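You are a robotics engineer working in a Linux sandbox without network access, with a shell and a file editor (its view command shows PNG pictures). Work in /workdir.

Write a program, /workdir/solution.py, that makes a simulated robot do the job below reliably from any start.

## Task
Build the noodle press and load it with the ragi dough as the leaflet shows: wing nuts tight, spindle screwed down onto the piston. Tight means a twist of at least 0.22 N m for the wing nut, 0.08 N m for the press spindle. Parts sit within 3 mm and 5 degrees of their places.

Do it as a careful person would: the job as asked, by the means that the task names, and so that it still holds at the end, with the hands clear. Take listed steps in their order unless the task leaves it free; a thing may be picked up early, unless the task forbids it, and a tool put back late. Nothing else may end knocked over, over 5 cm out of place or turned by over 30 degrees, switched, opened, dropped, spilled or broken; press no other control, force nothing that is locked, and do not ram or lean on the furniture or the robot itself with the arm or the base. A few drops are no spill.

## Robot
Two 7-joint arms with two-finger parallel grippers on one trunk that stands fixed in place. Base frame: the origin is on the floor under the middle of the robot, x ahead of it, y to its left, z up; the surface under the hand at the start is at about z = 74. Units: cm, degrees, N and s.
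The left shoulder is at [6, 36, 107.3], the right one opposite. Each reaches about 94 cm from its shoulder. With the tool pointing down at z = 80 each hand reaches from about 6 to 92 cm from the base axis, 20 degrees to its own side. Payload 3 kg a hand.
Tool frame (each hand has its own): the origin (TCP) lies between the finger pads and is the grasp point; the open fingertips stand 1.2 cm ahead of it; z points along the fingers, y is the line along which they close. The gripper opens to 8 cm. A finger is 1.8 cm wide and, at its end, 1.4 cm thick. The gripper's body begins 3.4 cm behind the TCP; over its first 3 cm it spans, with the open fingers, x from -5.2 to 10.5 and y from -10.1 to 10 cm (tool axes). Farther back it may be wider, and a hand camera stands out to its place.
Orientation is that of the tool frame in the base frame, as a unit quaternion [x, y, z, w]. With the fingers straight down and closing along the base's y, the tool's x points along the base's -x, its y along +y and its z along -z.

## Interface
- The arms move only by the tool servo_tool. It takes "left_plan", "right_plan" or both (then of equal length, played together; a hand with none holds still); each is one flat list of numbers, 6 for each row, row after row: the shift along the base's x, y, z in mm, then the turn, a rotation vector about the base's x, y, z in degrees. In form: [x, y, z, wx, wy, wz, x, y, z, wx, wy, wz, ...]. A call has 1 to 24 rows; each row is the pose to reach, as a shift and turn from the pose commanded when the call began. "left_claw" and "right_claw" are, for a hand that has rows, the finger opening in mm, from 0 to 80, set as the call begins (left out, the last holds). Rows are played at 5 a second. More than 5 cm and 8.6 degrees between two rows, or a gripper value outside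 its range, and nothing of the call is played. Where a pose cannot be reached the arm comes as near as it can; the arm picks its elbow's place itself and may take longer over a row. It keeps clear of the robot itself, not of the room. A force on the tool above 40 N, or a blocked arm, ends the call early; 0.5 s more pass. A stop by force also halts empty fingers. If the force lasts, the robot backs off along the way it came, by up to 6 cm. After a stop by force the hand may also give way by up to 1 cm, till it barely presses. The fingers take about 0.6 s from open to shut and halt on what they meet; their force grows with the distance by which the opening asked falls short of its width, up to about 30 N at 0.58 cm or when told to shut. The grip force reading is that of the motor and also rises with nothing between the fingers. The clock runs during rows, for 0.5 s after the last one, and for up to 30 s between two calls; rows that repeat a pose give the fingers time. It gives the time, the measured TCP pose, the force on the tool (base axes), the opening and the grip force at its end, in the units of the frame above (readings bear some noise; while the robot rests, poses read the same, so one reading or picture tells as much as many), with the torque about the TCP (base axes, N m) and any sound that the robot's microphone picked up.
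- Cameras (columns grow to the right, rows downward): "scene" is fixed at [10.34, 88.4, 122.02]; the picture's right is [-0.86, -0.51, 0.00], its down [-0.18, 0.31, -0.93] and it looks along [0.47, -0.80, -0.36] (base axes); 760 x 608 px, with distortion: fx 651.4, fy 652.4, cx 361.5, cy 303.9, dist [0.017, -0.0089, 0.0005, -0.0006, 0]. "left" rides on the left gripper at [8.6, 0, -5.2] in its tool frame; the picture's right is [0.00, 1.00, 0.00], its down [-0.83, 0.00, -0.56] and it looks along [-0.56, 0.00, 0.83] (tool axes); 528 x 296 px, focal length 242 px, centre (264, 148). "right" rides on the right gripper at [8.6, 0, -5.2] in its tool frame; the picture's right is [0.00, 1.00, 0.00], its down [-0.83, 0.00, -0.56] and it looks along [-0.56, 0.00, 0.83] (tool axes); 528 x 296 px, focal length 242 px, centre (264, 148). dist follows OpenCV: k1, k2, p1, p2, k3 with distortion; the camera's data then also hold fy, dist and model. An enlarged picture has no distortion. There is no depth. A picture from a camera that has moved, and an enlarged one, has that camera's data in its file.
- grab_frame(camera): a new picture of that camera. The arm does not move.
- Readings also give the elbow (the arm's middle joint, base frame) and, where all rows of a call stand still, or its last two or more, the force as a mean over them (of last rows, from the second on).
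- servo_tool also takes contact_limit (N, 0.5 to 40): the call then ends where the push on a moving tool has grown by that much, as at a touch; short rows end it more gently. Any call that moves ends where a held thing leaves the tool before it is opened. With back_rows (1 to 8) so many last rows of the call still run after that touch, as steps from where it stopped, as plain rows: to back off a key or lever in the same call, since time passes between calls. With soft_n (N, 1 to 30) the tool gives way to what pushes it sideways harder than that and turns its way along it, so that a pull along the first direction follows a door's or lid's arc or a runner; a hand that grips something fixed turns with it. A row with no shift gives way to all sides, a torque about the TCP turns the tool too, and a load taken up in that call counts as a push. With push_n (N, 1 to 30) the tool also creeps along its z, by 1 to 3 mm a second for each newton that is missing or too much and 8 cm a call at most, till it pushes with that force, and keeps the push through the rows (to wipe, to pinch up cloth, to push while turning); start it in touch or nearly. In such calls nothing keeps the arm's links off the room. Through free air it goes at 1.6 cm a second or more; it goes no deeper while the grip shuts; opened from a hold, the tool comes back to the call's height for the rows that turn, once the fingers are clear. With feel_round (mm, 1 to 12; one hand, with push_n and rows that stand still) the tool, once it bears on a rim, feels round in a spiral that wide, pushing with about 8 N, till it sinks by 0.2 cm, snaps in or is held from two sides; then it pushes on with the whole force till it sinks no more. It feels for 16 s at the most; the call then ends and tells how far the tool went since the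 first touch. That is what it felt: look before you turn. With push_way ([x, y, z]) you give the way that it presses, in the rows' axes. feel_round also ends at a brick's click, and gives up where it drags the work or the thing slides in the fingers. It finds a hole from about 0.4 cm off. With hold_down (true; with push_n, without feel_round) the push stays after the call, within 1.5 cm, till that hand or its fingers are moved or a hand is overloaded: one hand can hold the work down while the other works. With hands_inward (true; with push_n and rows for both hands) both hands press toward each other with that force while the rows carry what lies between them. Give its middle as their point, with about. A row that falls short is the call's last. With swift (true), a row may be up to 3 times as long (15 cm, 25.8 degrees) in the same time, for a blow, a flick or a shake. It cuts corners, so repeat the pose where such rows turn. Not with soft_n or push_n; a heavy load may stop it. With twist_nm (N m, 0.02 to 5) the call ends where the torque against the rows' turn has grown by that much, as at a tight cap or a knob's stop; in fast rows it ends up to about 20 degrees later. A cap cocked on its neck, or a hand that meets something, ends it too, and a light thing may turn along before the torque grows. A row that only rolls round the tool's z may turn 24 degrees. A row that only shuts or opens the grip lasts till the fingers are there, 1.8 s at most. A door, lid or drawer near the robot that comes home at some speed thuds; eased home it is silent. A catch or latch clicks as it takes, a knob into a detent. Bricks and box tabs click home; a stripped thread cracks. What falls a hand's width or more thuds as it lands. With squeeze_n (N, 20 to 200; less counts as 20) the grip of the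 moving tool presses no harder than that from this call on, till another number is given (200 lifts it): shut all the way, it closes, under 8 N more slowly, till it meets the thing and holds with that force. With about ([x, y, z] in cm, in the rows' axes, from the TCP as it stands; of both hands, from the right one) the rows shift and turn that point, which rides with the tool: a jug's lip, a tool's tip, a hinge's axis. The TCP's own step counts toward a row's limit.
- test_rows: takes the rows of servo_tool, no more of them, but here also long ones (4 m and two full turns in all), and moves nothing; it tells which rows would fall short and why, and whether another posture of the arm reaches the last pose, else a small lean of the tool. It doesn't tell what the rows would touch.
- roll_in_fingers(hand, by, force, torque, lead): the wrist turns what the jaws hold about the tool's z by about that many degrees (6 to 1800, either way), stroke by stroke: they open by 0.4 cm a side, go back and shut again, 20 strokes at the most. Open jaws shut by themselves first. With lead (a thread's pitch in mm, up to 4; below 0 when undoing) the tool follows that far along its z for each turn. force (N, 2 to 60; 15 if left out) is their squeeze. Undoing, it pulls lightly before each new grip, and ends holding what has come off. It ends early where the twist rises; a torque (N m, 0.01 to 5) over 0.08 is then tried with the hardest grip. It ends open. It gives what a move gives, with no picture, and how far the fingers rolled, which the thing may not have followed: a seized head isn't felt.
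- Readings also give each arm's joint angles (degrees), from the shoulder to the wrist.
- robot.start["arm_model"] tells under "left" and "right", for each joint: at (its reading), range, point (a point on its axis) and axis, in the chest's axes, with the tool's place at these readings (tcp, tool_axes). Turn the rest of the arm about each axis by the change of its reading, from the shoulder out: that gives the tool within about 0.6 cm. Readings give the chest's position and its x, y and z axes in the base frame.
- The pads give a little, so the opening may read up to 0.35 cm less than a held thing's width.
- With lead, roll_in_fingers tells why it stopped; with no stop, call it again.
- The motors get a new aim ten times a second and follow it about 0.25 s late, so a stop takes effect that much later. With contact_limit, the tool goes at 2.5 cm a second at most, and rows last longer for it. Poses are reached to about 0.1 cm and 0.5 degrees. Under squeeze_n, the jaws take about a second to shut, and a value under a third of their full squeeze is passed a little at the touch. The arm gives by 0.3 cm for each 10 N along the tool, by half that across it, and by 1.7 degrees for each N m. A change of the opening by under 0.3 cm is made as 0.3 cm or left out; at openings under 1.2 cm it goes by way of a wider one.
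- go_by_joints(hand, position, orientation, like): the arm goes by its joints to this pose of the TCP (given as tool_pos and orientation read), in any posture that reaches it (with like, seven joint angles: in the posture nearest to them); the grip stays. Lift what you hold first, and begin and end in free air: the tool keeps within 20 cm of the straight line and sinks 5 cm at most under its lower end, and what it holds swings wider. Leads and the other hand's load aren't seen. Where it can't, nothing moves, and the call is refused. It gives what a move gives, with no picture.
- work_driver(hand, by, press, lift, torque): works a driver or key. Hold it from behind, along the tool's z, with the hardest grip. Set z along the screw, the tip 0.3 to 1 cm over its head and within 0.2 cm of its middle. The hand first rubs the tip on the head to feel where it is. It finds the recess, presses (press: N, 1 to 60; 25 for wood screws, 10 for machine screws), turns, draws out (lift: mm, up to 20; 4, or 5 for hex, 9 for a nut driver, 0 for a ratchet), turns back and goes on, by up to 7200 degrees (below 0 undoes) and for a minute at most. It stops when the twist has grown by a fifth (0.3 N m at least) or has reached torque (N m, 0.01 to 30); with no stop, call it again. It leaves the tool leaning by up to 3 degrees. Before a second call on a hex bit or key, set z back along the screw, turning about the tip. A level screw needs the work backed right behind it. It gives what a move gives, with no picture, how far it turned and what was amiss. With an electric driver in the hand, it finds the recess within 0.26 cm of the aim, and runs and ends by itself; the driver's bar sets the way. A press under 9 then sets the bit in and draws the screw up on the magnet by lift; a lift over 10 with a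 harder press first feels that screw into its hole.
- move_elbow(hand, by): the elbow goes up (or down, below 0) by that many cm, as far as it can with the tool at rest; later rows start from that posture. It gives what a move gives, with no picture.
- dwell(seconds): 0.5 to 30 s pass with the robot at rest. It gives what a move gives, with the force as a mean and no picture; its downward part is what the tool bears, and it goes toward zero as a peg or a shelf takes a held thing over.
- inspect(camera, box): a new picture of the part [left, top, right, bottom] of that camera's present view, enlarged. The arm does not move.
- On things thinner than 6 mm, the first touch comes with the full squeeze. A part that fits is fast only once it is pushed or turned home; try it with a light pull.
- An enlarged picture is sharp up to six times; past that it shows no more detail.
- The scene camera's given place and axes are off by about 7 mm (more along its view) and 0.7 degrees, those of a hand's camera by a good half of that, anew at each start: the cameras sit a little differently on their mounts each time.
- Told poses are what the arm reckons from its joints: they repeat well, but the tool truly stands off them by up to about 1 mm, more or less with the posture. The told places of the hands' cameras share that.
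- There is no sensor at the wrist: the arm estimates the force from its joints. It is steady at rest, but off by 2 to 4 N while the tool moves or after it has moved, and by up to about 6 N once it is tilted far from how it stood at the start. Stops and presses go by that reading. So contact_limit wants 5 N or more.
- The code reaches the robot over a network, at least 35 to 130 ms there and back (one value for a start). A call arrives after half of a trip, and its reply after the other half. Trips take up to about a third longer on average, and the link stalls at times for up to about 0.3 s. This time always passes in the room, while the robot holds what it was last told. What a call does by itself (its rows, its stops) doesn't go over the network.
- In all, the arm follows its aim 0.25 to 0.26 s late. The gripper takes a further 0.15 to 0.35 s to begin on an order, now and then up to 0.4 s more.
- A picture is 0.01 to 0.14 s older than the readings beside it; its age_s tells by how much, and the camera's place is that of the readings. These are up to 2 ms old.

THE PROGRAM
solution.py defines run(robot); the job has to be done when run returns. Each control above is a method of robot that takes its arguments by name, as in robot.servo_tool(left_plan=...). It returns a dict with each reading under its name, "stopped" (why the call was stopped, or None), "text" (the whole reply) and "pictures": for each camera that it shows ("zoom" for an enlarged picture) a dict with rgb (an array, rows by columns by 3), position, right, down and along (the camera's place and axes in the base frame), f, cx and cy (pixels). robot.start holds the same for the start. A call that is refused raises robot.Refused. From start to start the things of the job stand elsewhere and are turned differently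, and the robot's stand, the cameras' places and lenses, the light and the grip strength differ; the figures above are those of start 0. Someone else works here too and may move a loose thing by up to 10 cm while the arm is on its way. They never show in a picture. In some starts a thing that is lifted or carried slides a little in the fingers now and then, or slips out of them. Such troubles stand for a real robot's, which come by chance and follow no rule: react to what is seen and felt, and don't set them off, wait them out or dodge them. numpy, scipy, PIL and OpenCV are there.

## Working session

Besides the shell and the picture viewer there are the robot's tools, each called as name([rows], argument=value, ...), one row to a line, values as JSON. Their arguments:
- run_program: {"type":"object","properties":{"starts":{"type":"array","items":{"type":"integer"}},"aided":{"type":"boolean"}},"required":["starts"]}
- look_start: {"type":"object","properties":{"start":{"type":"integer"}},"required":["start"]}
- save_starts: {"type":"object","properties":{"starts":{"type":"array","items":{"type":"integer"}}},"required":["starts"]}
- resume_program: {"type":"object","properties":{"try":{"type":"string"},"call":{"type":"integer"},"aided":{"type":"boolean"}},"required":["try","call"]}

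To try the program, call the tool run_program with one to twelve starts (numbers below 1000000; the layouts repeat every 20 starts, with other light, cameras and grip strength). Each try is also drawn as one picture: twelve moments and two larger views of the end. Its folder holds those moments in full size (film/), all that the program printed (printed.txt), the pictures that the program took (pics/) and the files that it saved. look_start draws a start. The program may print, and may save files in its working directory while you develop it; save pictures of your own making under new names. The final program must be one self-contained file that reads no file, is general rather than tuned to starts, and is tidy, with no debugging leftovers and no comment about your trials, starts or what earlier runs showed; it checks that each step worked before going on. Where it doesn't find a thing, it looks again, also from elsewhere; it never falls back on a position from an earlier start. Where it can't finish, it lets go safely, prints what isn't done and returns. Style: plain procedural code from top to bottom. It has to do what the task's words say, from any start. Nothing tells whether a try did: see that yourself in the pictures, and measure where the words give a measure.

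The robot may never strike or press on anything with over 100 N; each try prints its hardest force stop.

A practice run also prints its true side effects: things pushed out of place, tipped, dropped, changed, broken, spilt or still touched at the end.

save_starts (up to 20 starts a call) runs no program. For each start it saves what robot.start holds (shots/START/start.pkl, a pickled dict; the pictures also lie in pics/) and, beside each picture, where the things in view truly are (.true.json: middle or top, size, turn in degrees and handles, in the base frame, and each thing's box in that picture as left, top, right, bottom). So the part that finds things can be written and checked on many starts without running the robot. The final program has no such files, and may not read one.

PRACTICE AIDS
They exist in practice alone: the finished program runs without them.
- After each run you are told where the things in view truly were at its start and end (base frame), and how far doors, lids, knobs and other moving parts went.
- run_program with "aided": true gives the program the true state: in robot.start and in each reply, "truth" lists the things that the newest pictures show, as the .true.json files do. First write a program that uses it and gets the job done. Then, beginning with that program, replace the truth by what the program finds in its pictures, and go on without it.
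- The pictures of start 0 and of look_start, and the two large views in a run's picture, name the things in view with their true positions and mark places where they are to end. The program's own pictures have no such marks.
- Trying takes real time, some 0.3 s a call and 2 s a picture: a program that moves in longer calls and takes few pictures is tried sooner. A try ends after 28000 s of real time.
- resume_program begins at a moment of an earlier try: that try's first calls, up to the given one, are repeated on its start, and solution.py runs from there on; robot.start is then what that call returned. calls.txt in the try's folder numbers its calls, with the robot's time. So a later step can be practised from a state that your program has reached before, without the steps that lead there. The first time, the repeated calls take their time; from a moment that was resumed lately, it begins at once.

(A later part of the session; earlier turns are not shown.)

```bash
cd /workdir && cat src/a_head.py src/c_fit.py src/d_find.py
```

```text
"""Builds the noodle press and loads it with the dough, in the order of the leaflet.

Lengths are in cm and angles in degrees. A pose is a 4 x 4 matrix in the robot's base frame.
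Parts are found by fitting the edges of their known shapes to the hand cameras' pictures.
"""
from itertools import chain, islice, product

import cv2
import numpy as np
from scipy.ndimage import grey_erosion, maximum_filter1d, uniform_filter1d
from scipy.spatial import ConvexHull, cKDTree
from scipy.spatial.transform import Rotation

HANDS = ("left", "right")
UP = np.array([0.0, 0, 1])
state = {}


# ---------------------------------------------------------------- poses

def shift(x=0.0, y=0.0, z=0.0):
    pose = np.eye(4)
    pose[:3, 3] = x, y, z
    return pose


def turn(x=0.0, y=0.0, z=0.0):
    pose = np.eye(4)
    pose[:3, :3] = cv2.Rodrigues(np.radians([x, y, z]).astype(float))[0]
    return pose


def inverse(pose):
    return np.linalg.inv(pose)


def apply(pose, points):
    return np.asarray(points, float) @ pose[:3, :3].T + pose[:3, 3]


def rotation_vector(pose):
    return Rotation.from_matrix(pose[:3, :3]).as_rotvec(degrees=True)


def unit(vectors):
    return vectors / (np.linalg.norm(vectors, axis=-1, keepdims=True) + 1e-12)


def first(items):
    return items[0]


def heading(vector):
    return float(np.degrees(np.arctan2(vector[1], vector[0])))


def wrap(angle, period=360.0):
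    return (angle + period / 2) % period - period / 2


def distance(a, b):
    """The level distance between the origins of two poses."""
    return float(np.linalg.norm(a[:2, 3] - b[:2, 3]))


def lean(pose):
    """The angle between a pose's z axis and the vertical."""
    return float(np.degrees(np.arccos(np.clip(abs(pose[2, 2]), 0, 1))))


def aligned(pose, axis):
    """The pose, turned about its origin the shortest way until its z axis, or the opposite, is this one."""
    axis = axis * np.sign(pose[:3, 2] @ axis)
    across = np.cross(pose[:3, 2], axis)
    angle = np.degrees(np.arcsin(min(1.0, np.linalg.norm(across))))
    return shift(*pose[:3, 3]) @ turn(*unit(across) * angle) @ shift(*-pose[:3, 3]) @ pose


def pointing_down(place, yaw, tilt=0.0):
    """A tool pose. The camera looks along the yaw; a positive tilt raises it."""
    return shift(*place) @ turn(z=yaw) @ turn(y=tilt) @ np.diag([-1.0, 1, -1, 1])


# ---------------------------------------------------------------- fitting shapes to pictures

TINT = 1.0


def prepared(raw, hand):
    """A picture with its camera's told pose and a smoothed, logarithmic copy to look for edges in."""
    told = shift(*raw["position"])
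    told[:3, :3] = Rotation.from_matrix(np.array([raw["right"], raw["down"], raw["along"]]).T).as_matrix()
    smooth = cv2.GaussianBlur(np.log(raw["rgb"].astype(np.float32) + 25), (0, 0), 1.0)
    smooth += TINT * (smooth - smooth.mean(2, keepdims=True))
    grain = float(np.median(np.linalg.norm(smooth[:, 2:] - smooth[:, :-2], axis=2))) / 2
    return {"hand": hand, "told": told, "rgb": raw["rgb"], "smooth": smooth, "faint": max(0.008, 3 * grain),
            "f": raw["f"], "centre": np.array([raw["cx"], raw["cy"]]), "blockers": []}


def camera(picture):
    return picture["told"] @ state["mount"][picture["hand"]]


def project(picture, points):
    """The pixels and depths of points."""
    local = apply(inverse(camera(picture)), points)
    depth = np.maximum(local[..., 2:], 0.5)
    return picture["centre"] + picture["f"] * local[..., :2] / depth, depth[..., 0]


def in_frame(picture, pixels, border=3):
    height, width = picture["rgb"].shape[:2]
    return ((pixels > border) & (pixels < [width - border, height - border])).all(-1)


def sample(image, pixels):
    pixels = (pixels - 0.5).astype(np.float32)
    return cv2.remap(image, pixels[..., 0], pixels[..., 1], cv2.INTER_LINEAR, borderMode=cv2.BORDER_REPLICATE)


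def hidden(form, pose, eye, points, shrink):
    """Which of the points a shape hides from the eye."""
    eye, points = apply(inverse(pose), eye), apply(inverse(pose), points)
    rays = unit(points - eye)
    offset = form["middle"] - eye
    near = np.flatnonzero(offset @ offset - (rays @ offset) ** 2 < (form["radius"] + 0.3) ** 2)
    result = np.zeros(len(points), bool)
    for solid in form["solids"] if len(near) else ():
        planes = solid["planes"]
        start = planes[:, :3] @ eye + planes[:, 3] + shrink
        end = points[near] @ planes[:, :3].T + planes[:, 3] + shrink
        crossing = start / np.where(np.abs(start - end) < 1e-9, 1e-9, start - end)
        enters = np.where(start > 0, np.where(end > 0, 2.0, crossing), 0.0).max(1)
        leaves = np.where((start <= 0) & (end > 0), crossing, 1.0).min(1)
        result[near[enters < leaves]] = True
    return result


def outline_of(form, eye):
    """The edge points of a shape that show from an eye, given in the shape's own frame."""
    edges = form["edges"]
    toward = eye - edges[:, :3]
    first, second = (edges[:, 6:9] * toward).sum(1) > 0, (edges[:, 9:12] * toward).sum(1) > 0
    edges = edges[(first != second) | (first & second & (edges[:, 12] > 0))]
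    return edges[~hidden(form, np.eye(4), eye, edges[:, :3], 0.025)]


def in_view(picture, points, blockers=()):
    """Which of the points a picture can show."""
    keep = in_frame(picture, project(picture, points)[0])
    for form, pose in [*picture["blockers"], *blockers]:
        if keep.any():
            keep[keep] = ~hidden(form, pose, camera(picture)[:3, 3], points[keep], 0.025)
    return keep


def visible_edges(picture, form, pose, blockers=()):
    """The edge points of a shape that a picture can show, and their directions, in the base frame."""
    edges = outline_of(form, apply(inverse(pose), camera(picture)[:3, 3]))
    points, directions = apply(pose, edges[:, :3]), edges[:, 3:6] @ pose[:3, :3].T
    keep = in_view(picture, points, blockers)
    return points[keep], directions[keep]


def edge_normals(picture, points, directions):
    pixels, depth = project(picture, points)
    along = unit(project(picture, points + 0.01 * directions)[0] - pixels)
    return pixels, depth, along, np.c_[-along[:, 1], along[:, 0]]


def match_edges(picture, points, directions, reach):
    """Looks across each expected edge for a real one, no farther than reach.

    Gives for each point the way across the edge in space, how far the real edge lies that way,
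    whether there is one, and the size of a pixel there.
    """
    pixels, depth, along, across = edge_normals(picture, points, directions)
    pixel = depth / picture["f"]
    span = max(2.5, reach / np.median(pixel))
    steps = np.arange(-span - 1, span + 1.01, 0.5)
    lines = pixels[:, None] + across[:, None] * steps[:, None]
    before, middle, after = (sample(picture["smooth"], lines + k * along[:, None]) for k in (-1.5, 0, 1.5))
    profile = (before + middle + after) / 3
    slope = np.linalg.norm(profile[:, 2:] - profile[:, :-2], axis=2)
    drift = np.linalg.norm(after - before, axis=2)[:, 2:-2] / 3
    strength, steps = slope[:, 1:-1], steps[2:-2]
    peaks = (strength >= slope[:, 2:]) & (strength > slope[:, :-2]) & (strength > picture["faint"])
    peaks &= drift < 0.5 * strength
    merit = np.where(peaks, np.sqrt(np.minimum(strength, 0.1)) * np.exp(-(steps / span) ** 2), 0)
    best, rows = merit.argmax(1), np.arange(len(points))
    a, b, c = (slope[rows, best + k] for k in range(3))
    offset = steps[best] + np.clip(0.25 * (a - c) / np.minimum(a - 2 * b + c, -1e-9), -0.25, 0.25)
    ray = (pixels - picture["centre"]) / picture["f"]
    way = np.c_[across, -(across * ray).sum(1)] @ camera(picture)[:3, :3].T
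    return way, offset * pixel, merit.max(1) > 0, pixel


def edge_equations(picture, form, pose, reach, blockers=()):
    """Weighted equations way * movement = offset for the edge points of a shape in one picture."""
    points, directions = visible_edges(picture, form, pose, blockers)
    if len(points) < 8:
        return np.zeros((0, 3)), np.zeros((0, 3)), np.zeros(0), np.zeros(0), np.zeros(0, bool)
    way, offset, found, pixel = match_edges(picture, points, directions, reach)
    noise = 0.015 + 0.4 * pixel
    weight = found / (1 + (offset / np.maximum(0.4 * reach, noise)) ** 2) ** 2 / noise ** 2
    return points, way, offset, weight * min(1.0, 40 / len(points)), found & (np.abs(offset) < 0.04 + pixel)


def rigid_rows(points, way, frame):
    """How a small shift and turn (in degrees) of a frame moves points along their ways."""
    axes = frame[:3, :3]
    return np.c_[way @ axes, np.radians(np.cross(points - frame[:3, 3], way) @ axes)]


def moved(pose, frame, step):
    return frame @ shift(*step[:3]) @ turn(*step[3:]) @ inverse(frame) @ pose


def fit(pictures, form, guess, freedom, reach=0.4, frame=None, blockers=()):
    """Fits a shape to pictures. Gives its pose and the share of its edges that were matched.

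    Freedom is how far the guess may be off along and about the axes of the frame.
    """
    frame = shift(*guess[:3, 3]) if frame is None else frame
    prior = np.diag(1 / np.square(freedom))
    total, matched = np.zeros(6), []
    for share in (1, 1, 0.6, 0.6, 0.35, 0.2, 0.1):
        pose = moved(guess, frame, total)
        normal, pull, matched = prior.copy(), -prior @ total, []
        for picture in pictures:
            points, way, offset, weight, good = edge_equations(picture, form, pose, reach * share, blockers)
            rows = rigid_rows(points, way, frame @ shift(*total[:3]))
            normal += rows.T @ (rows * weight[:, None])
            pull += rows.T @ (offset * weight)
            matched.extend(good)
        if len(matched) < 20:
            return guess, 0.0
        total += np.linalg.solve(normal, pull)
    return moved(guess, frame, total), float(np.mean(matched))


def share_of(result):
    return result[1]


def best_shift(pictures, form, pose, shifts, step):
    """Tries a shape at these shifts of a pose. Gives the best pose and the contrast across its edges there."""
    contrast, count = np.zeros(len(shifts)), np.zeros(len(shifts))
    for picture in pictures:
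        edges = outline_of(form, apply(inverse(pose), camera(picture)[:3, 3]))
        edges = edges[::1 + len(edges) // 200]
        for other, other_pose in picture["blockers"]:
            edges = edges[~hidden(other, other_pose, camera(picture)[:3, 3], apply(pose, edges[:, :3]), 0.025)]
        if len(edges) < 8:
            continue
        points = apply(pose, edges[:, :3])
        _, depth, _, across = edge_normals(picture, points, edges[:, 3:6] @ pose[:3, :3].T)
        pixels = project(picture, points + shifts[:, None])[0]
        width = max(1.0, 0.7 * step * picture["f"] / float(np.median(depth)))
        smooth = cv2.GaussianBlur(picture["smooth"], (0, 0), 0.5 * width)
        change = np.linalg.norm(sample(smooth, pixels + width * across) - sample(smooth, pixels - width * across), axis=2)
        shown = in_frame(picture, pixels)
        contrast += (shown * change / (change + 0.1)).sum(1)
        count += shown.sum(1)
    score = contrast / (count + 0.2 * count.max() + 1)
    return shift(*shifts[score.argmax()]) @ pose, float(score.max())


def slid(pictures, form, pose, reach):
    """The pose, shifted level by up to reach to where the pictures' edges match the shape's best."""
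    line = np.linspace(-reach, reach, 25)
    return best_shift(pictures, form, pose, np.array([(x, y, 0) for x in line for y in line]), reach / 12)[0]


def calibrate(hand, sightings):
    """Finds how a hand's camera sits on its mount, from (picture, fitted pose) pairs of the press base.

    Each picture may be off by a small shift of its own, as the arm's posture errs. Gives the base's pose.
    """
    count = 12 + 3 * len(sightings)
    prior = np.diag(1 / np.square([0.6, 0.6, 0.6, 0.4, 0.4, 0.4, 2, 2, 0.1, 0.05, 0.05, 10] + [0.04] * (count - 12)))
    first = sightings[0][1]
    frame = shift(first[0, 3], first[1, 3], state["table"])
    guess = frame @ turn(z=heading(first[:3, 0]))
    matches = [edge_equations(picture, SHAPES["base"], pose, 0.05) for picture, pose in sightings]
    total = np.zeros(count)
    for _ in range(4):
        mount = shift(*total[:3]) @ turn(*total[3:6])
        normal, pull = prior.copy(), -prior @ total
        for i, ((picture, pose), (points, way, offset, weight, _)) in enumerate(zip(sightings, matches)):
            own = slice(12 + 3 * i, 15 + 3 * i)
            base = shift(*total[own]) @ moved(guess, frame, total[6:12])
            base = base @ turn(z=120 * round(rotation_vector(inverse(base) @ pose)[2] / 120))
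            expected = apply(camera(picture) @ inverse(picture["told"] @ mount) @ base @ inverse(pose), points)
            rows = np.zeros((len(points), count))
            rows[:, :6] = -rigid_rows(points, way, camera(picture))
            rows[:, 6:12] = rigid_rows(points, way, frame)
            rows[:, own] = way
            normal += rows.T @ (rows * weight[:, None])
            pull += rows.T @ ((offset - (way * (expected - points)).sum(1)) * weight)
        total += np.linalg.solve(normal, pull)
    state["mount"][hand] = shift(*total[:3]) @ turn(*total[3:6])
    return moved(guess, frame, total[6:12])


# ---------------------------------------------------------------- finding things on the table

def lying(radius, length):
    return shift(z=radius) @ turn(y=90) @ shift(z=-length / 2)


# The ways in which each thing can rest: its pose over a point of the table, the height of its
# plainest edges, and the turn after which it looks the same again (0 if it is round).
RESTS = {
    "leaflet": [(np.eye(4), 0.3, 360)],
    "base": [(np.eye(4), 1.4, 120)],
    "cradle": [(shift(z=1.4), 2.2, 120), (np.eye(4), PLATE, 120)],
    "head plate": [(np.eye(4), PLATE, 120)],
    "dish": [(np.eye(4), 2.37, 0)],
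    "spindle": [(shift(z=SOCKET), SPINDLE_BAR + SOCKET, 180), (turn(y=-2) @ lying(0.85, 8.4) @ turn(z=90), 0.9, 360)],
    "barrel": [(np.eye(4), 6.0, 0), (shift(z=3.0) @ turn(y=96) @ shift(z=-3), 3.0, 360)],
    "dough": [(shift(z=0.4), 3.3, 0), (np.eye(4), 2.9, 0), (lying(1.92, 3.1), 1.92, 180)],
    "piston": [(np.eye(4), 0.9, 0), (shift(z=1.92) @ turn(y=125) @ shift(z=-0.92), 1.9, 360)],
    "die": [(np.eye(4), 1.2, 0)],
    "leg": [(np.eye(4), LEG, 0), (lying(1.15, LEG), 1.15, 180)],
    "sleeve": [(np.eye(4), SLEEVE, 0), (lying(0.9, SLEEVE), 0.9, 180)],
    "wing nut": [(lying(0.86, 2.2) @ turn(z=90), 1.0, 360), (np.eye(4), 1.3, 180)],
}
WORK_AREA = (15, 100, -55, 85)
COUNTS = {"leg": 3, "sleeve": 3, "wing nut": 3}
HOLDERS = {"cradle": "pad", "dough": "saucer", "spindle": "block"}
COLOURS = {"leaflet": "pale", "base": "green", "cradle": "brass", "head plate": "brass", "dish": "steel",
           "spindle": "brown", "barrel": "brass", "dough": "brown", "piston": "brass", "die": "steel",
           "leg": "black", "sleeve": "steel", "wing nut": "steel"}


def colour_of(picture, form, pose):
    """Warmth, greenness and lightness just inside a shape's edges, against the picture as a whole."""
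    edges = outline_of(form, apply(inverse(pose), camera(picture)[:3, 3]))
    edges = edges[(edges[:, 6:9] != edges[:, 9:12]).any(1)]
    points = apply(pose, edges[:, :3] - 0.12 * (edges[:, 6:9] + edges[:, 9:12]))
    pixels = project(picture, points[in_view(picture, points)])[0]
    if len(pixels) < 5:
        return np.zeros(3)
    inside = sample(picture["smooth"], pixels[None])[0]
    around = picture["smooth"][::8, ::8].reshape(-1, 3)
    around = around[np.ptp(around, axis=1) <= max(0.5, np.percentile(np.ptp(around, axis=1), 10))]
    mix = np.array([[1, 0, -1], [-1, 1, 0], [1, 1, 1]]).T / [1 + TINT, 1 + TINT, 3]
    return np.median(inside @ mix, axis=0) - np.median(around @ mix, axis=0)


def has_colour(picture, kind, pose):
    warm, green, light = colour_of(picture, HANDLE if kind == "spindle" else SHAPES[kind], pose)
    return {"green": green > 0.06, "brass": warm > 0.5, "brown": 0.15 < warm < 0.8 and green < -0.08,
            "black": light < -0.25 and abs(warm) < 0.3, "pale": light > 0.1 and warm < 0.5,
            "steel": warm < 0.4 and abs(green) < 0.15 and light > -0.3}[COLOURS[kind]]


def edge_map(picture, height, area, cell):
    """The edge directions of a picture laid onto a level plane, as doubled angles."""
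    xs, ys = np.arange(area[0], area[1], cell), np.arange(area[2], area[3], cell)
    pixels = project(picture, np.stack(np.broadcast_arrays(xs[:, None], ys[None], height), -1))[0]
    flat = cv2.GaussianBlur(sample(picture["smooth"], pixels), (0, 0), 0.8)
    dx, dy = cv2.Sobel(flat, -1, 0, 1) / 8, cv2.Sobel(flat, -1, 1, 0) / 8
    cosine, sine = (dx * dx - dy * dy).sum(2), 2 * (dx * dy).sum(2)
    power = np.hypot(cosine, sine) + 1e-9
    scale = in_frame(picture, pixels) / (power + 0.03 * np.sqrt(power))
    return (cosine * scale).astype(np.float32), (sine * scale).astype(np.float32)


def stencil(form, pose, level, cell):
    """The doubled angles of a shape's edges near one height, as seen from straight above."""
    edges = outline_of(form, apply(inverse(pose), [0, 0, 200.0]))
    points, directions = apply(pose, edges[:, :3]), edges[:, 3:6] @ pose[:3, :3].T
    keep = (np.abs(points[:, 2] - level) < 0.95) & (np.abs(directions[:, 2]) < 0.7)
    cells = np.round(points[keep, :2] / cell).astype(int)
    angles = 2 * np.arctan2(directions[keep, 0], -directions[keep, 1])
    half = np.abs(cells).max()
    layers = np.zeros((2, 2 * half + 1, 2 * half + 1), np.float32)
    for layer, values in zip(layers, (np.cos(angles), np.sin(angles))):
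        np.add.at(layer, tuple((cells + half).T), values / len(cells))
    return layers


def covered_area(picture, height, limits):
    eye = camera(picture)
    size = np.array(picture["rgb"].shape[1::-1])
    rays = np.c_[(np.array([[0, 0], [0, 1], [1, 0], [1, 1]]) * size - picture["centre"]) / picture["f"], np.ones(4)]
    rays = rays @ eye[:3, :3].T
    corners = eye[:3, 3] + rays * ((height - eye[2, 3]) / np.minimum(rays[:, 2], -0.2))[:, None]
    low, high = np.maximum(corners.min(0)[:2], limits[::2]), np.minimum(corners.max(0)[:2], limits[1::2])
    return low[0], high[0], low[1], high[1]


def candidates(picture, kind, rest, limits):
    """Poses at which a thing's plainest edges would explain edges of the picture, with their scores."""
    resting, level, period = rest
    form = SHAPES[kind]
    cell = 0.12 if form["radius"] < 4.5 else 0.2 if form["radius"] < 20 else 0.35
    area = covered_area(picture, state["table"] + level, limits)
    if min(area[1] - area[0], area[3] - area[2]) < 2:
        return []
    maps = edge_map(picture, state["table"] + level, area, cell)
    yaws = np.arange(0, period, 100 * cell / form["radius"] * 1.8) if period and kind != "base" else [0.0]
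    if kind == "leaflet":
        yaws = np.arange(-30, 30.1, 1.5)
    best, best_yaw = np.full(maps[0].shape, -1.0), np.zeros(maps[0].shape)
    for yaw in yaws:
        layers = stencil(form, turn(z=yaw) @ resting, level, cell)
        score = sum(cv2.filter2D(a, -1, b, borderType=cv2.BORDER_CONSTANT) for a, b in zip(maps, layers))
        best_yaw[score > best] = yaw
        best = np.maximum(best, score)
    window = np.ones((2 * int(1.0 / cell) + 1,) * 2, np.uint8)
    peaks = np.argwhere((best >= cv2.dilate(best, window)) & (best > 0.18))
    found = []
    for i, j in sorted(peaks, key=lambda peak: -best[tuple(peak)])[:12]:
        pose = shift(area[0] + i * cell, area[2] + j * cell, state["table"]) @ turn(z=best_yaw[i, j]) @ resting
        if has_colour(picture, kind, pose):
            found.append((float(best[i, j]), pose))
    return found


def showing(pictures, kind, pose):
    """The pictures in which a thing at this pose would show."""
    if kind == "leaflet":
        return [p for p in pictures if len(visible_edges(p, SHAPES[kind], pose)[0]) > 15]
    return [p for p in pictures if in_frame(p, project(p, middle_of(kind, pose))[0])]


def the(kind):
    return next(thing for thing in state["things"] if thing["kind"] == kind)


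def others_than(thing):
    return [other for other in state["things"] if other is not thing]


def apart_from(thing):
    """The other things, leaving out the holder on which this one stands."""
    return [other for other in others_than(thing) if other["kind"] != HOLDERS.get(thing["kind"])
            or distance(other["pose"], thing["pose"]) > 1.5 or lean(thing["pose"]) > 10]


def solids_of(things):
    return [(SHAPES[thing["kind"]], thing["pose"]) for thing in things]


def refined(pictures, kind, pose, others, reach=0.5):
    """Fits a thing that rests on the table. Gives its pose and the share of its edges that were matched."""
    form, blockers = SHAPES[kind], solids_of(others)
    if kind == "leaflet":
        return fit(pictures, form, pose, [2, 2, 0.05, 0.05, 0.5, 5], 2 * reach, pose, blockers)
    frame = shift(*apply(pose, form["middle"])) @ turn(z=heading(pose[:3, 2]))
    freedom = [1, 1, 0.3 if kind in ("dough", "spindle") else 0.1, 0.2, 0.2, 15]
    if kind in ("wing nut", "spindle") and lean(pose) > 45:
        freedom = [1, 1, 0.1, 8, 1, 15]
    elif kind == "spindle":
        blockers.append((SHAPES["block"], shift(z=-SOCKET) @ pose))
    forms = (form, SPINDLE_CORE) if kind == "spindle" else (form,)
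    return max((fit(pictures, form, pose, freedom, reach, frame, blockers) for form in forms), key=share_of)


def overlaps(kind, pose, others):
    """Whether a thing at this pose would stand in the place of another one, rather than just graze it."""
    points = apply(pose, np.vstack([SHAPES[kind]["edges"][::5, :3], SHAPES[kind]["middle"]]))
    for form, other in solids_of(others):
        local = apply(inverse(other), points)
        if form is SHAPES[kind] and np.linalg.norm(local[-1] - form["middle"]) < 1.2:
            return True
        if np.linalg.norm(local - form["middle"], axis=1).min() < form["radius"]:
            inside = np.min([gap_to(solid, local) for solid in form["solids"]], axis=0) < -0.25
            if inside[-1] or inside.mean() > 0.06:
                return True
    return False


def distinct(kind, results):
    kept = []
    for share, pose in sorted(results, key=first, reverse=True):
        if not overlaps(kind, pose, [{"kind": kind, "pose": other} for _, other in kept]):
            kept.append((share, pose))
    return kept


def find(pictures, kind, others, limits=WORK_AREA, rests=None):
    """Everything in the pictures that could be of this kind, as (share of matched edges, pose), the best first."""
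    seen = sorted(((score, number, pose) for number, rest in enumerate(rests or RESTS[kind]) for picture in pictures
                   for score, pose in candidates(picture, kind, rest, limits)), key=first, reverse=True)
    tried, results = [], []
    for _, number, pose in seen:
        if len(tried) >= 6 + 4 * COUNTS.get(kind, 1):
            break
        if any(number == n and distance(pose, p) < 1.0 for n, p in tried) or overlaps(kind, pose, others):
            continue
        views = showing(pictures, kind, pose)
        middle = apply(pose, [SHAPES[kind]["middle"]])
        if all(any(hidden(form, other, camera(p)[:3, 3], middle, 0)[0] for form, other in solids_of(others)) for p in views):
            continue
        tried.append((number, pose))
        if kind == "leaflet":
            pose = best_shift(views, SHAPES[kind], pose, np.arange(-30, 30, 0.4)[:, None] * pose[:3, 1], 0.6)[0]
        pose, share = refined(showing(pictures, kind, pose), kind, pose, others)
        if not overlaps(kind, pose, others):
            results.append((share, pose))
    return distinct(kind, results)


def fit_freely(pictures, kind, pose, others, tilts):
    """The best fit of a part that may lie any way, starting from a pose with each of these tilts."""
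    middle = shift(*middle_of(kind, pose))
    return max((fit(pictures, SHAPES[kind], middle @ tilt @ inverse(middle) @ pose, [1, 1, 1, 12, 12, 12], 0.6, middle,
                    solids_of(others)) for tilt in tilts), key=share_of)


def find_leaning(pictures, kind, others, limits):
    """Like find, for a part that may lean on something or lie on the press."""
    form, (x, y), results = SHAPES[kind], the("base")["pose"][:2, 3], []
    tilts = [np.eye(4), *(turn(z=a) @ turn(y=b) @ turn(z=-a) for a in range(0, 360, 45) for b in (11, 26))]
    press = max(limits[0], x - 10), min(limits[1], x + 10), max(limits[2], y - 10), min(limits[3], y + 10)
    for height, area in ((1.0, limits), (CRADLE + 2, press), (HEAD + 0.5, press)):
        seen = [(score, picture, level + height, pose) for resting, level, period in RESTS[kind] for picture in pictures
                for score, pose in candidates(picture, kind, (shift(z=height) @ resting, level + height, period), area)]
        for _, picture, level, pose in sorted(seen, key=first, reverse=True)[:10]:
            pivot = shift(*middle_of(kind, pose)[:2], state["table"] + level)
            ray = pivot[:3, 3] - camera(picture)[:3, 3]
            shifts = np.arange(-2.5, 2.6, 0.2)[:, None] * ray / ray[2]
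            pose = max((best_shift(pictures, form, pivot @ tilt @ inverse(pivot) @ pose, shifts, 0.2) for tilt in tilts), key=share_of)[0]
            pose, share = fit_freely(pictures, kind, pose, others, tilts[:1])
            if share > 0.35:
                pose, share = fit_freely(pictures, kind, pose, others, tilts)
            shown, whole = (sum(len(visible_edges(view, form, pose, blockers)[0]) for view in pictures)
                            for blockers in (solids_of(others), ()))
            share *= min(1.0, 1.4 * shown / (whole + 1))
            points = apply(pose, CLOUDS[kind])
            printed = np.median(gap_to(SHAPES["leaflet"]["solids"][0], apply(inverse(the("leaflet")["pose"]), points))) < 2.5
            firm = [other for other in others if share < 0.55 or "place" in other or other["kind"] == kind]
            if not printed and not overlaps(kind, pose, firm) and points[:, 2].min() > state["table"] - 0.3:
                results.append((share, pose))
    return distinct(kind, results)
```

```bash
cd /workdir && cat src/e_move.py src/f_survey.py
```

```text
# ---------------------------------------------------------------- moving and looking

SHOULDERS = {"left": np.array([6, 36, 107.3]), "right": np.array([6, -36, 107.3])}
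SIDE = {"left": 1, "right": -1}
CAMERA = shift(8.6, 0, -5.2) @ turn(y=-34.26) @ turn(z=90)
TRAVEL = 22.0
HIGH = 35.0


def command(name, **arguments):
    reply = getattr(state["robot"], name)(**arguments)
    state["reading"] = {**state["reading"], **reply}
    return reply


def tool(hand):
    pose = shift(*state["reading"][hand + "_tool_pos"])
    pose[:3, :3] = Rotation.from_quat(state["reading"][hand + "_orientation"]).as_matrix()
    return pose


def gap(hand):
    return state["reading"][hand + "_finger_gap"]


def tips(hand):
    return np.vstack([solid["corners"] for solid in fingers(gap(hand))])


def differs(a, b, length, angle):
    return np.linalg.norm(a[:3, 3] - b[:3, 3]) > length or np.linalg.norm(rotation_vector(inverse(a) @ b)) > angle


def aim(hand):
    """The pose that the arm was last sent to, from which rows count."""
    sent = state["aim"].get(hand)
    return tool(hand) if sent is None or differs(sent, tool(hand), 0.5, 2.5) else sent


def nearest_on(poses, pose):
    """The pose on the way through some poses that comes nearest to a given one."""
    way = [shift(*(b - a)[:3, 3] * t) @ a @ turn(*rotation_vector(inverse(a) @ b) * t)
           for a, b in zip(poses, poses[1:]) for t in np.linspace(0, 1, 21)]
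    return min(way, key=lambda other: np.linalg.norm((other - pose)[:3] * [10, 10, 10, 1]))


def plan_of(hand, poses):
    """Poses as rows for the robot. A turn of over half a circle goes on the same way round."""
    start, rows = aim(hand), [np.zeros(6)]
    for pose in poses:
        short = rotation_vector(pose @ inverse(start))
        angles = min(short, short - 360 * unit(short), key=lambda vector: np.linalg.norm(vector - rows[-1][3:]))
        rows.append(np.r_[10 * (pose[:3, 3] - start[:3, 3]), angles])
    return {hand + "_plan": [round(float(value), 3) for value in np.ravel(rows[1:])]}


def play(hand, poses, opening=None, **options):
    """Sends a hand through poses in one call. Gives why it was stopped, or None."""
    start = aim(hand)
    if opening is not None:
        options[hand + "_claw"] = float(np.clip(10 * opening, 0, 80))
    stopped = command("servo_tool", **plan_of(hand, poses), **options).get("stopped")
    state["aim"][hand] = nearest_on([start, *poses], tool(hand)) if stopped else poses[-1]
    if stopped and "row's line" not in stopped:
        state["aim"][hand] = None
    return stopped


def wrist_turn(hand, pose):
    """How far the last joint stands from the middle of its range, roughly, with the tool at this pose."""
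    return wrap(heading(pose[:3, 1]) - 90 - heading(pose[:3, 3] - SHOULDERS[hand]) + 45 * SIDE[hand])


def path(hand, start, end, step=4.0, angle=7.5, least=1):
    """Poses along a straight line, turning the way round that the wrist allows."""
    sweep = heading(end[:3, 3] - SHOULDERS[hand]) - heading(start[:3, 3] - SHOULDERS[hand])
    yaw = wrist_turn(hand, end) - wrist_turn(hand, start) + sweep
    rest = rotation_vector(inverse(start) @ turn(z=-yaw) @ end)
    offset = end[:3, 3] - start[:3, 3]
    count = int(np.ceil(max(least, np.linalg.norm(offset) / step, np.hypot(yaw, np.linalg.norm(rest)) / angle)))
    spin = shift(*-start[:3, 3]) @ start
    return [shift(*(start[:3, 3] + offset * t)) @ turn(z=yaw * t) @ spin @ turn(*(rest * t))
            for t in np.arange(1, count + 1) / count]


def path_through(hand, targets, step, angle=7.5):
    poses = [aim(hand)]
    for target in targets:
        poses += path(hand, poses[-1], target, step, angle)
    return poses[1:]


def move(hand, *targets, step=4.0, opening=None, **options):
    """Moves a hand along straight lines through the targets. Gives why it was stopped, or None."""
    poses = path_through(hand, [*targets, targets[-1]], step)
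    for begin in range(0, len(poses), 22):
        rows = poses[begin:begin + 22]
        if differs(aim(hand), rows[0], 4.8, 8.4):
            rows[:1] = path(hand, aim(hand), rows[0], step=4.5, angle=8.2)
        stopped = play(hand, rows, opening, **options) if len(rows) <= 24 else "out of reach"
        if stopped:
            return stopped
    return "out of reach" if differs(tool(hand), targets[-1], 0.8, 4) else None


def raised(pose, height):
    """The pose, moved straight up to at least this height over the table."""
    return shift(z=max(0.0, state["table"] + height - pose[2, 3])) @ pose


def clear_height(pose, points, margin, floor):
    """The height over the table at which the tool has these points of its own clear above all that is near them."""
    cloud, points = state["cloud"], apply(pose, points)
    middle = (points.min(0) + points.max(0))[:2] / 2
    near = np.linalg.norm(cloud[:, :2] - middle, axis=1) < np.linalg.norm(points[:, :2] - middle, axis=1).max() + margin
    return (cloud[near, 2] - state["table"] + 1.7).max(initial=floor) + pose[2, 3] - points[:, 2].min()


def outside(places):
    """How far level places lie outside the part of the table on which things were seen."""
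    return (places @ state["room"][:, :2].T + state["room"][:, 2]).max(-1)


def way_round(hand, start, end, radius):
    """Level places from one pose to another that keep a load of this radius over bare table where they can."""
    ends = np.array([start[:2, 3], end[:2, 3]])
    low, high = ends.min(0) - 26, ends.max(0) + 26
    grid = np.stack(np.meshgrid(*(np.arange(a, b + 2, 2.0) for a, b in zip(low, high)), indexing="ij"), -1)
    reach = np.linalg.norm(grid - SHOULDERS[hand][:2], axis=2)
    toll = (np.clip(radius + 3 - cKDTree(state["cloud"][:, :2]).query(grid)[0], 0, 4)
            + 3 * np.clip(radius + 12 - np.linalg.norm(grid - the("base")["pose"][:2, 3], axis=2), 0, None)
            + np.maximum(0, outside(grid) + 4) ** 2 / 2
            + 20 * np.maximum(0, np.maximum(29 - reach, reach - 73)))
    cell, goal = (tuple(np.round((point - low) / 2).astype(int)) for point in ends)
    steps = 2 * np.hypot(*np.mgrid[-1:2, -1:2])
    total = np.full(toll.shape, np.inf)
    total[goal] = 0
    for _ in range(2 * sum(toll.shape)):
        total = np.minimum(total, grey_erosion(total, structure=-steps, mode="constant", cval=np.inf) + toll)
    total, places = np.pad(total, 1, constant_values=np.inf), [ends[0]]
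    while cell != goal:
        around = total[cell[0]:cell[0] + 3, cell[1]:cell[1] + 3] + np.where(steps, steps, np.inf)
        cell = tuple(np.add(cell, np.unravel_index(around.argmin(), (3, 3))) - 1)
        places.append(grid[cell])
    return uniform_filter1d(np.array([*places, ends[1]]), 3, axis=0, mode="nearest")


def swing(hand, target):
    """Goes by the joints to high over a target. This puts the elbow on top and unwinds the shoulder."""
    move(hand, raised(aim(hand), HIGH))
    offset = (target[:3, 3] - SHOULDERS[hand])[:2]
    reach = float(np.clip(np.linalg.norm(offset), 32, 66))
    place = (*SHOULDERS[hand][:2] + reach * unit(offset), state["table"] + HIGH + 2)
    pose = pointing_down(place, heading(target[:3, 1]) - 90)
    posture = [-SIDE[hand] * heading(offset), 1.9 * (reach - 55), 0, 120, 0, 65, SIDE[hand] * wrist_turn(hand, pose) - 45]
    try:
        command("go_by_joints", hand=hand, position=pose[:3, 3].tolist(), like=posture,
                orientation=Rotation.from_matrix(pose[:3, :3]).as_quat().tolist())
        state["aim"][hand] = None
    except state["robot"].Refused:
        trace('REFUSED swing',hand,desc(aim(hand)),desc(pose),__import__('sys').exc_info()[1]) #D
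        move(hand, pose)


def park(hand):
    pose = pointing_down((28, 60 * SIDE[hand], state["table"] + HIGH), 20 * SIDE[hand])
    if differs(tool(hand), pose, 4, 10):
        swing(hand, pose)


def approach(hand, target):
    """Makes this the working hand, with the other one out of its way, and swings it near a far target if it is empty."""
    if state["working"] != hand:
        park(HANDS[hand == "left"])
        state["working"] = hand
    wound = abs(state["reading"][hand + "_joint angles"][2]) > 25
    if not state["held"] and (wound or distance(tool(hand), target) > 22):
        swing(hand, target)


def low_way(hand, target, load):
    """Tool poses that take a load toward a target round other things, and no higher than it takes to clear them."""
    start, solids = aim(hand), HAND_BODY + fingers(gap(hand))
    places = way_round(hand, start, target, np.linalg.norm(apply(start, load)[:, :2] - start[:2, 3], axis=1).max())
    poses = [start, *path(hand, start, target, least=len(places))]
    along = [np.interp(np.linspace(0, 1, len(poses)), np.linspace(0, 1, len(places)), line) for line in places.T]
    poses = [shift(*(place - pose[:3, 3])) @ pose for place, pose in zip(np.c_[*along, [state["table"]] * len(poses)], poses)]
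    heights = [clear_height(pose, np.vstack([tips(hand), load]), 2, 2.6) for pose in poses]
    before, after = (max(0.3, clearance(hand, pose, solids, state["cloud"]) - 0.2) for pose in (start, target))
    for i, pose in enumerate(poses):
        margin = min(1.5, before + 0.15 * i, after + 0.15 * (len(poses) - 1 - i))
        while heights[i] < TRAVEL and clearance(hand, shift(z=heights[i]) @ pose, solids, state["cloud"]) < margin:
            heights[i] += 1.5
    return [shift(z=height) @ pose for pose, height in zip(poses, maximum_filter1d(heights, 3))]


def high_way(hand, target):
    """Tool poses that take an empty hand straight toward a target, above all that is on the way."""
    poses = [aim(hand), *path(hand, aim(hand), target)]
    height = max(max(clear_height(pose, tips(hand), 2, 9.5), clear_height(pose, HAND_CORNERS, 1 + lean(pose) / 5, 9.5))
                 for pose in poses) if state["things"] else HIGH
    return [raised(pose, height) for pose in poses]


def travel(hand, target, opening=None, load=None):
    """Goes up, across and down to a pose. Gives why it stopped, or None."""
    approach(hand, target)
    state["cloud"] = cloud_of([thing for thing in state["things"] if thing is not state["held"]])
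    poses = high_way(hand, target) if load is None else low_way(hand, target, load)
    if load is not None: trace('way',' '.join('%.0f'%(p[2,3]-state['table']) for p in poses)) #D
    stopped = move(hand, *poses, step=4.2 if load is None else 3.0, opening=opening)
    if abs(state["reading"][hand + "_joint angles"][2]) > 45: trace('elbow',state["reading"][hand + "_joint angles"],state["reading"][hand + "_elbow"],arm_joints(hand, aim(hand))[1]) #D
    return move(hand, target, step=3.0) if stopped in (None, "out of reach") else stopped


def set_fingers(hand, opening):
    """Opens or shuts the fingers, and goes on with it if a stop has halted them."""
    for _ in range(3):
        if not play(hand, [aim(hand)] * 3, opening):
            break


def photograph(hand, point=None, size=None):
    """A picture from a hand's camera: all of its view, or enlarged to this size round a point."""
    if point is None:
        raw = command("grab_frame", camera=hand)["pictures"][hand]
    else:
        lens = state["lens"][hand]
        local = apply(inverse(tool(hand) @ CAMERA @ state["mount"][hand]), point)
        whole = np.array(lens["rgb"].shape[1::-1])
        half = whole / 2 * np.clip(size * lens["f"] / max(local[2], 1) / whole[1], 1 / 6, 1)
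        middle = np.clip([lens["cx"], lens["cy"]] + lens["f"] * local[:2] / max(local[2], 1), half, whole - half)
        corners = [int(round(value)) for value in (*(middle - half), *(middle + half))]
        raw = command("inspect", camera=hand, box=corners)["pictures"]["zoom"]
    picture = prepared(raw, hand)
    picture["blockers"] = [({"solids": fingers(gap(hand), 0.15), "middle": np.zeros(3), "radius": 9}, tool(hand))]
    return picture


def viewpoint(point, away, yaw, slant):
    """The tool pose from which its camera looks at a point from this far away, slanted from the vertical."""
    pose = pointing_down((0, 0, 0), yaw, 34.26 - slant) @ CAMERA
    return shift(*(np.asarray(point) - pose[:3, 3] - away * pose[:3, 2])) @ pose @ inverse(CAMERA)


# ---------------------------------------------------------------- keeping clear

def arm_joints(hand, pose):
    """Where the wrist and the elbow will be, roughly, with the tool at this pose."""
    shoulder, back = SHOULDERS[hand], pose[:3, 3] - 20.7 * pose[:3, 2]
    wrist = back
    for _ in range(2):
        line = wrist - shoulder
        length = np.linalg.norm(line)
        along = (length ** 2 + 32.7 ** 2 - 39.3 ** 2) / (2 * length)
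        elbow = shoulder + along * unit(line) + np.sqrt(max(0, 32.7 ** 2 - along ** 2)) * unit(np.cross(line, np.cross([0, 0, 1], line)))
        wrist = back + 8.8 * unit(np.cross(pose[:3, 2], np.cross(elbow - back, pose[:3, 2])))
    return wrist, elbow


def spare_reach(hand, pose):
    return 72 - np.linalg.norm(arm_joints(hand, pose)[0] - SHOULDERS[hand])


def wrist_bend(hand, pose):
    """How far the last joint but one bends the tool down from the forearm, roughly, with the tool at this pose."""
    across = unit(np.cross(UP, pose[:3, 3] - SHOULDERS[hand]))
    line = pose[:3, 3] - 20.7 * pose[:3, 2] + 8.8 * np.cross(across, pose[:3, 2]) - SHOULDERS[hand]
    length = np.linalg.norm(line)
    forearm = np.arccos(min(1.0, (length ** 2 + 39.3 ** 2 - 32.7 ** 2) / (2 * length * 39.3)))
    return np.degrees(np.arctan2(np.cross(line, pose[:3, 2]) @ across, line @ pose[:3, 2]) - forearm) - 12


def reachable(hand, pose, margin=2.0):
    if any(hand == other and not differs(pose, far, 3, 25) for other, far in state["beyond"]):
        return False
    return margin < spare_reach(hand, pose) < 51 and abs(wrist_turn(hand, pose)) < 140 and wrist_bend(hand, pose) > -24


def confirmed(hand, *poses):
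    """Asks the robot whether a hand gets to these poses in turn, from above. One that it doesn't is remembered."""
    approach(hand, poses[0])
    targets = [raised(aim(hand), 12)]
    for pose in poses:
        targets += [raised(pose, 12), pose, raised(pose, 12)]
        if "fall short" in command("test_rows", **plan_of(hand, path_through(hand, targets, 200, 90)))["text"]:
            state["beyond"].append((hand, pose))
            return False
    return True


def gap_to_line(points, a, b):
    part = np.clip((points - a) @ (b - a) / ((b - a) @ (b - a) + 1e-9), 0, 1)
    return np.linalg.norm(points - a - part[:, None] * (b - a), axis=1)


def cloud_of(things):
    return np.vstack([np.zeros((0, 3)), *(apply(thing["pose"], CLOUDS[thing["kind"]]) for thing in things)])


def clearance(hand, pose, solids, cloud):
    """The least distance, up to 2 cm, of a hand and forearm from the table and from a cloud of points.

    It counts the way straight down to the pose as well. The fingers may come close to the table.
    """
    least = min(2.0, *(apply(pose, solid["corners"])[:, 2].min() - state["table"] + 0.3 for solid in HAND_BODY))
    wrist, elbow = arm_joints(hand, pose)
    bulge = wrist - 8.5 * SIDE[hand] * unit(np.cross(pose[:3, 2], elbow - wrist))
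    least = min(least, min(wrist[2], bulge[2]) - 7 - state["table"])
    if least < 0.15:
        return float(least)
    high = cloud[cloud[:, 2] > min(wrist[2], bulge[2]) - 12]
    head = pose[:3, 3] - 24 * pose[:3, 2]
    for ends in ((wrist, bulge), (wrist, head), (wrist, elbow), (bulge, elbow)) if len(high) else ():
        least = min(least, gap_to_line(high, *ends).min() - 5.5 - lean(pose) / 15)
    near = cloud[np.linalg.norm(cloud[:, :2] - (pose[:3, 3] - 8 * pose[:3, 2])[:2], axis=1) < 14 + 0.2 * lean(pose)]
    for rise in (0, 1.5, 3, 5, 8):
        local = apply(inverse(shift(z=rise) @ pose), near[near[:, 2] > pose[2, 3] + rise - 4])
        for solid in solids:
            inside = ((local > solid["corners"].min(0) - least) & (local < solid["corners"].max(0) + least)).all(1)
            if inside.any():
                least = min(least, gap_to(solid, local[inside]).min())
        if least < 0:
            break
    return float(least)


# ---------------------------------------------------------------- getting to know the table

def survey(offset=0.0):
    """Pictures of the whole table from above, by both hands."""
    pictures = []
    rows = [(30, 0, 35), (37, 14, 29), (41, 25, 29), (42, 37, 29)]
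    for hand, ys in (("right", (0, -28)), ("left", (56, 28))):
        for y in ys:
            for x, slant, size in rows:
                eye = np.array([x, y + offset, state["table"] + 47])
                pose = viewpoint(eye, 0, 0, slant)
                travel(hand, pose, opening=8)
                pictures.append(photograph(hand, apply(pose @ CAMERA, [0, 0, 47]), size))
            rows.reverse()
    return pictures


def sight_base(picture, guess, reach, sweep):
    """Fits the base to one picture: its disc first, then its rods, turned by up to sweep from the guess."""
    starts = [slid([picture], DISC, shift(z=rise) @ guess, reach) for rise in (-1, -0.5, 0, 0.5, 1)]
    pose = max((fit([picture], DISC, start, [1, 1, 1, 0.1, 0.1, 0.01], 0.4) for start in starts), key=share_of)[0]
    nudges = np.array([(x, y, 0) for x in (-0.12, 0, 0.12) for y in (-0.12, 0, 0.12)])
    turned = [best_shift([picture], POSTS, pose @ turn(z=yaw), nudges, 0.15) for yaw in np.arange(-sweep, sweep, 1.5)]
    pose = max(turned, key=share_of)[0]
    return max((fit([picture], SHAPES["base"], pose, [1, 1, 1, 0.5, 0.5, 5], reach) for reach in (0.3, 0.7)), key=share_of)


def calibrate_hand(hand, base):
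    """Looks at the base from several sides to learn how the hand's camera sits. Gives the base's pose."""
    middle = base[:3, 3] + [0, 0, 8.5]
    ahead = heading(middle - SHOULDERS[hand])
    pictures = []
    for yaw, slant in ((0, 34), (-55, 42), (55, 42), (90, 25), (-90, 25), (0, 8), (0, 50)):
        poses = [viewpoint(middle, away, ahead + yaw, slant) for away in (31, 35, 40)]
        poses = [pose for pose in poses if reachable(hand, pose, 2) and pose[2, 3] > state["table"] + 22]
        if poses:
            travel(hand, poses[0])
            pictures.append(photograph(hand, middle, 25))
    fits = [sight_base(picture, base, 1.8, 60) for picture in pictures]
    for _ in range(2):
        good = [(picture, pose) for picture, (pose, share) in zip(pictures, fits)
                if share > max(0.6, max(map(share_of, fits)) - 0.12)]
        if not good:
            return None
        base = calibrate(hand, good)
        fits = [fit([picture], SHAPES["base"], base, [0.3, 0.3, 0.3, 0.2, 0.2, 1], 0.3) for picture in pictures]
    trace('calib',hand,len(good),len(pictures),' | '.join(str(np.r_[(inverse(base)@p)[:3,3],q]) for p,q in fits)) #D
    return base


def missing(kind):
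    return COUNTS.get(kind, 1) - sum(thing["kind"] == kind for thing in state["things"])


def take_stock(pictures, thorough):
    """Adds to the known things what is still missing and shows in the pictures."""
    for kind in filter(missing, RESTS):
        for share, pose in find(pictures, kind, state["things"], rests=RESTS[kind][:None if thorough else 1])[:missing(kind)]:
            trace(kind,desc(pose),'%.2f'%share) #D
            if share > 0.45:
                state["things"].append({"kind": kind, "pose": pose, "missed": []})
                if kind in HOLDERS:
                    state["things"].append({"kind": HOLDERS[kind], "pose": shift(*pose[:2, 3], state["table"])})


def find_base(pictures):
    """Adds the press base to the known things, and calibrates both hands' cameras on it."""
    seen = [item for picture in pictures for item in candidates(picture, "base", RESTS["base"][0], WORK_AREA)]
    base = max(seen, key=first, default=(0, None))[1]
    for hand in reversed(HANDS):
        base = None if base is None else calibrate_hand(hand, base)
        if base is not None: trace(hand,'mount',desc(state['mount'][hand]),'base',desc(base)) #D
    if base is not None:
        state["things"].append({"kind": "base", "pose": base, "place": np.eye(4)})


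def get_to_know():
    """Finds the things on the table, looking again from elsewhere while some are missing. Says whether all were found."""
    for offset in (0, 12, -12):
        pictures = survey(offset)
        if missing("base"):
            find_base(pictures)
        if not missing("base"):
            take_stock(pictures, thorough=offset != 0)
        if not any(map(missing, RESTS)):
            places = [thing["pose"][:2, 3] for thing in state["things"]]
            state["room"] = ConvexHull(places).equations
            return True
    print("Not found:", ", ".join(filter(missing, RESTS)))
    return False
```

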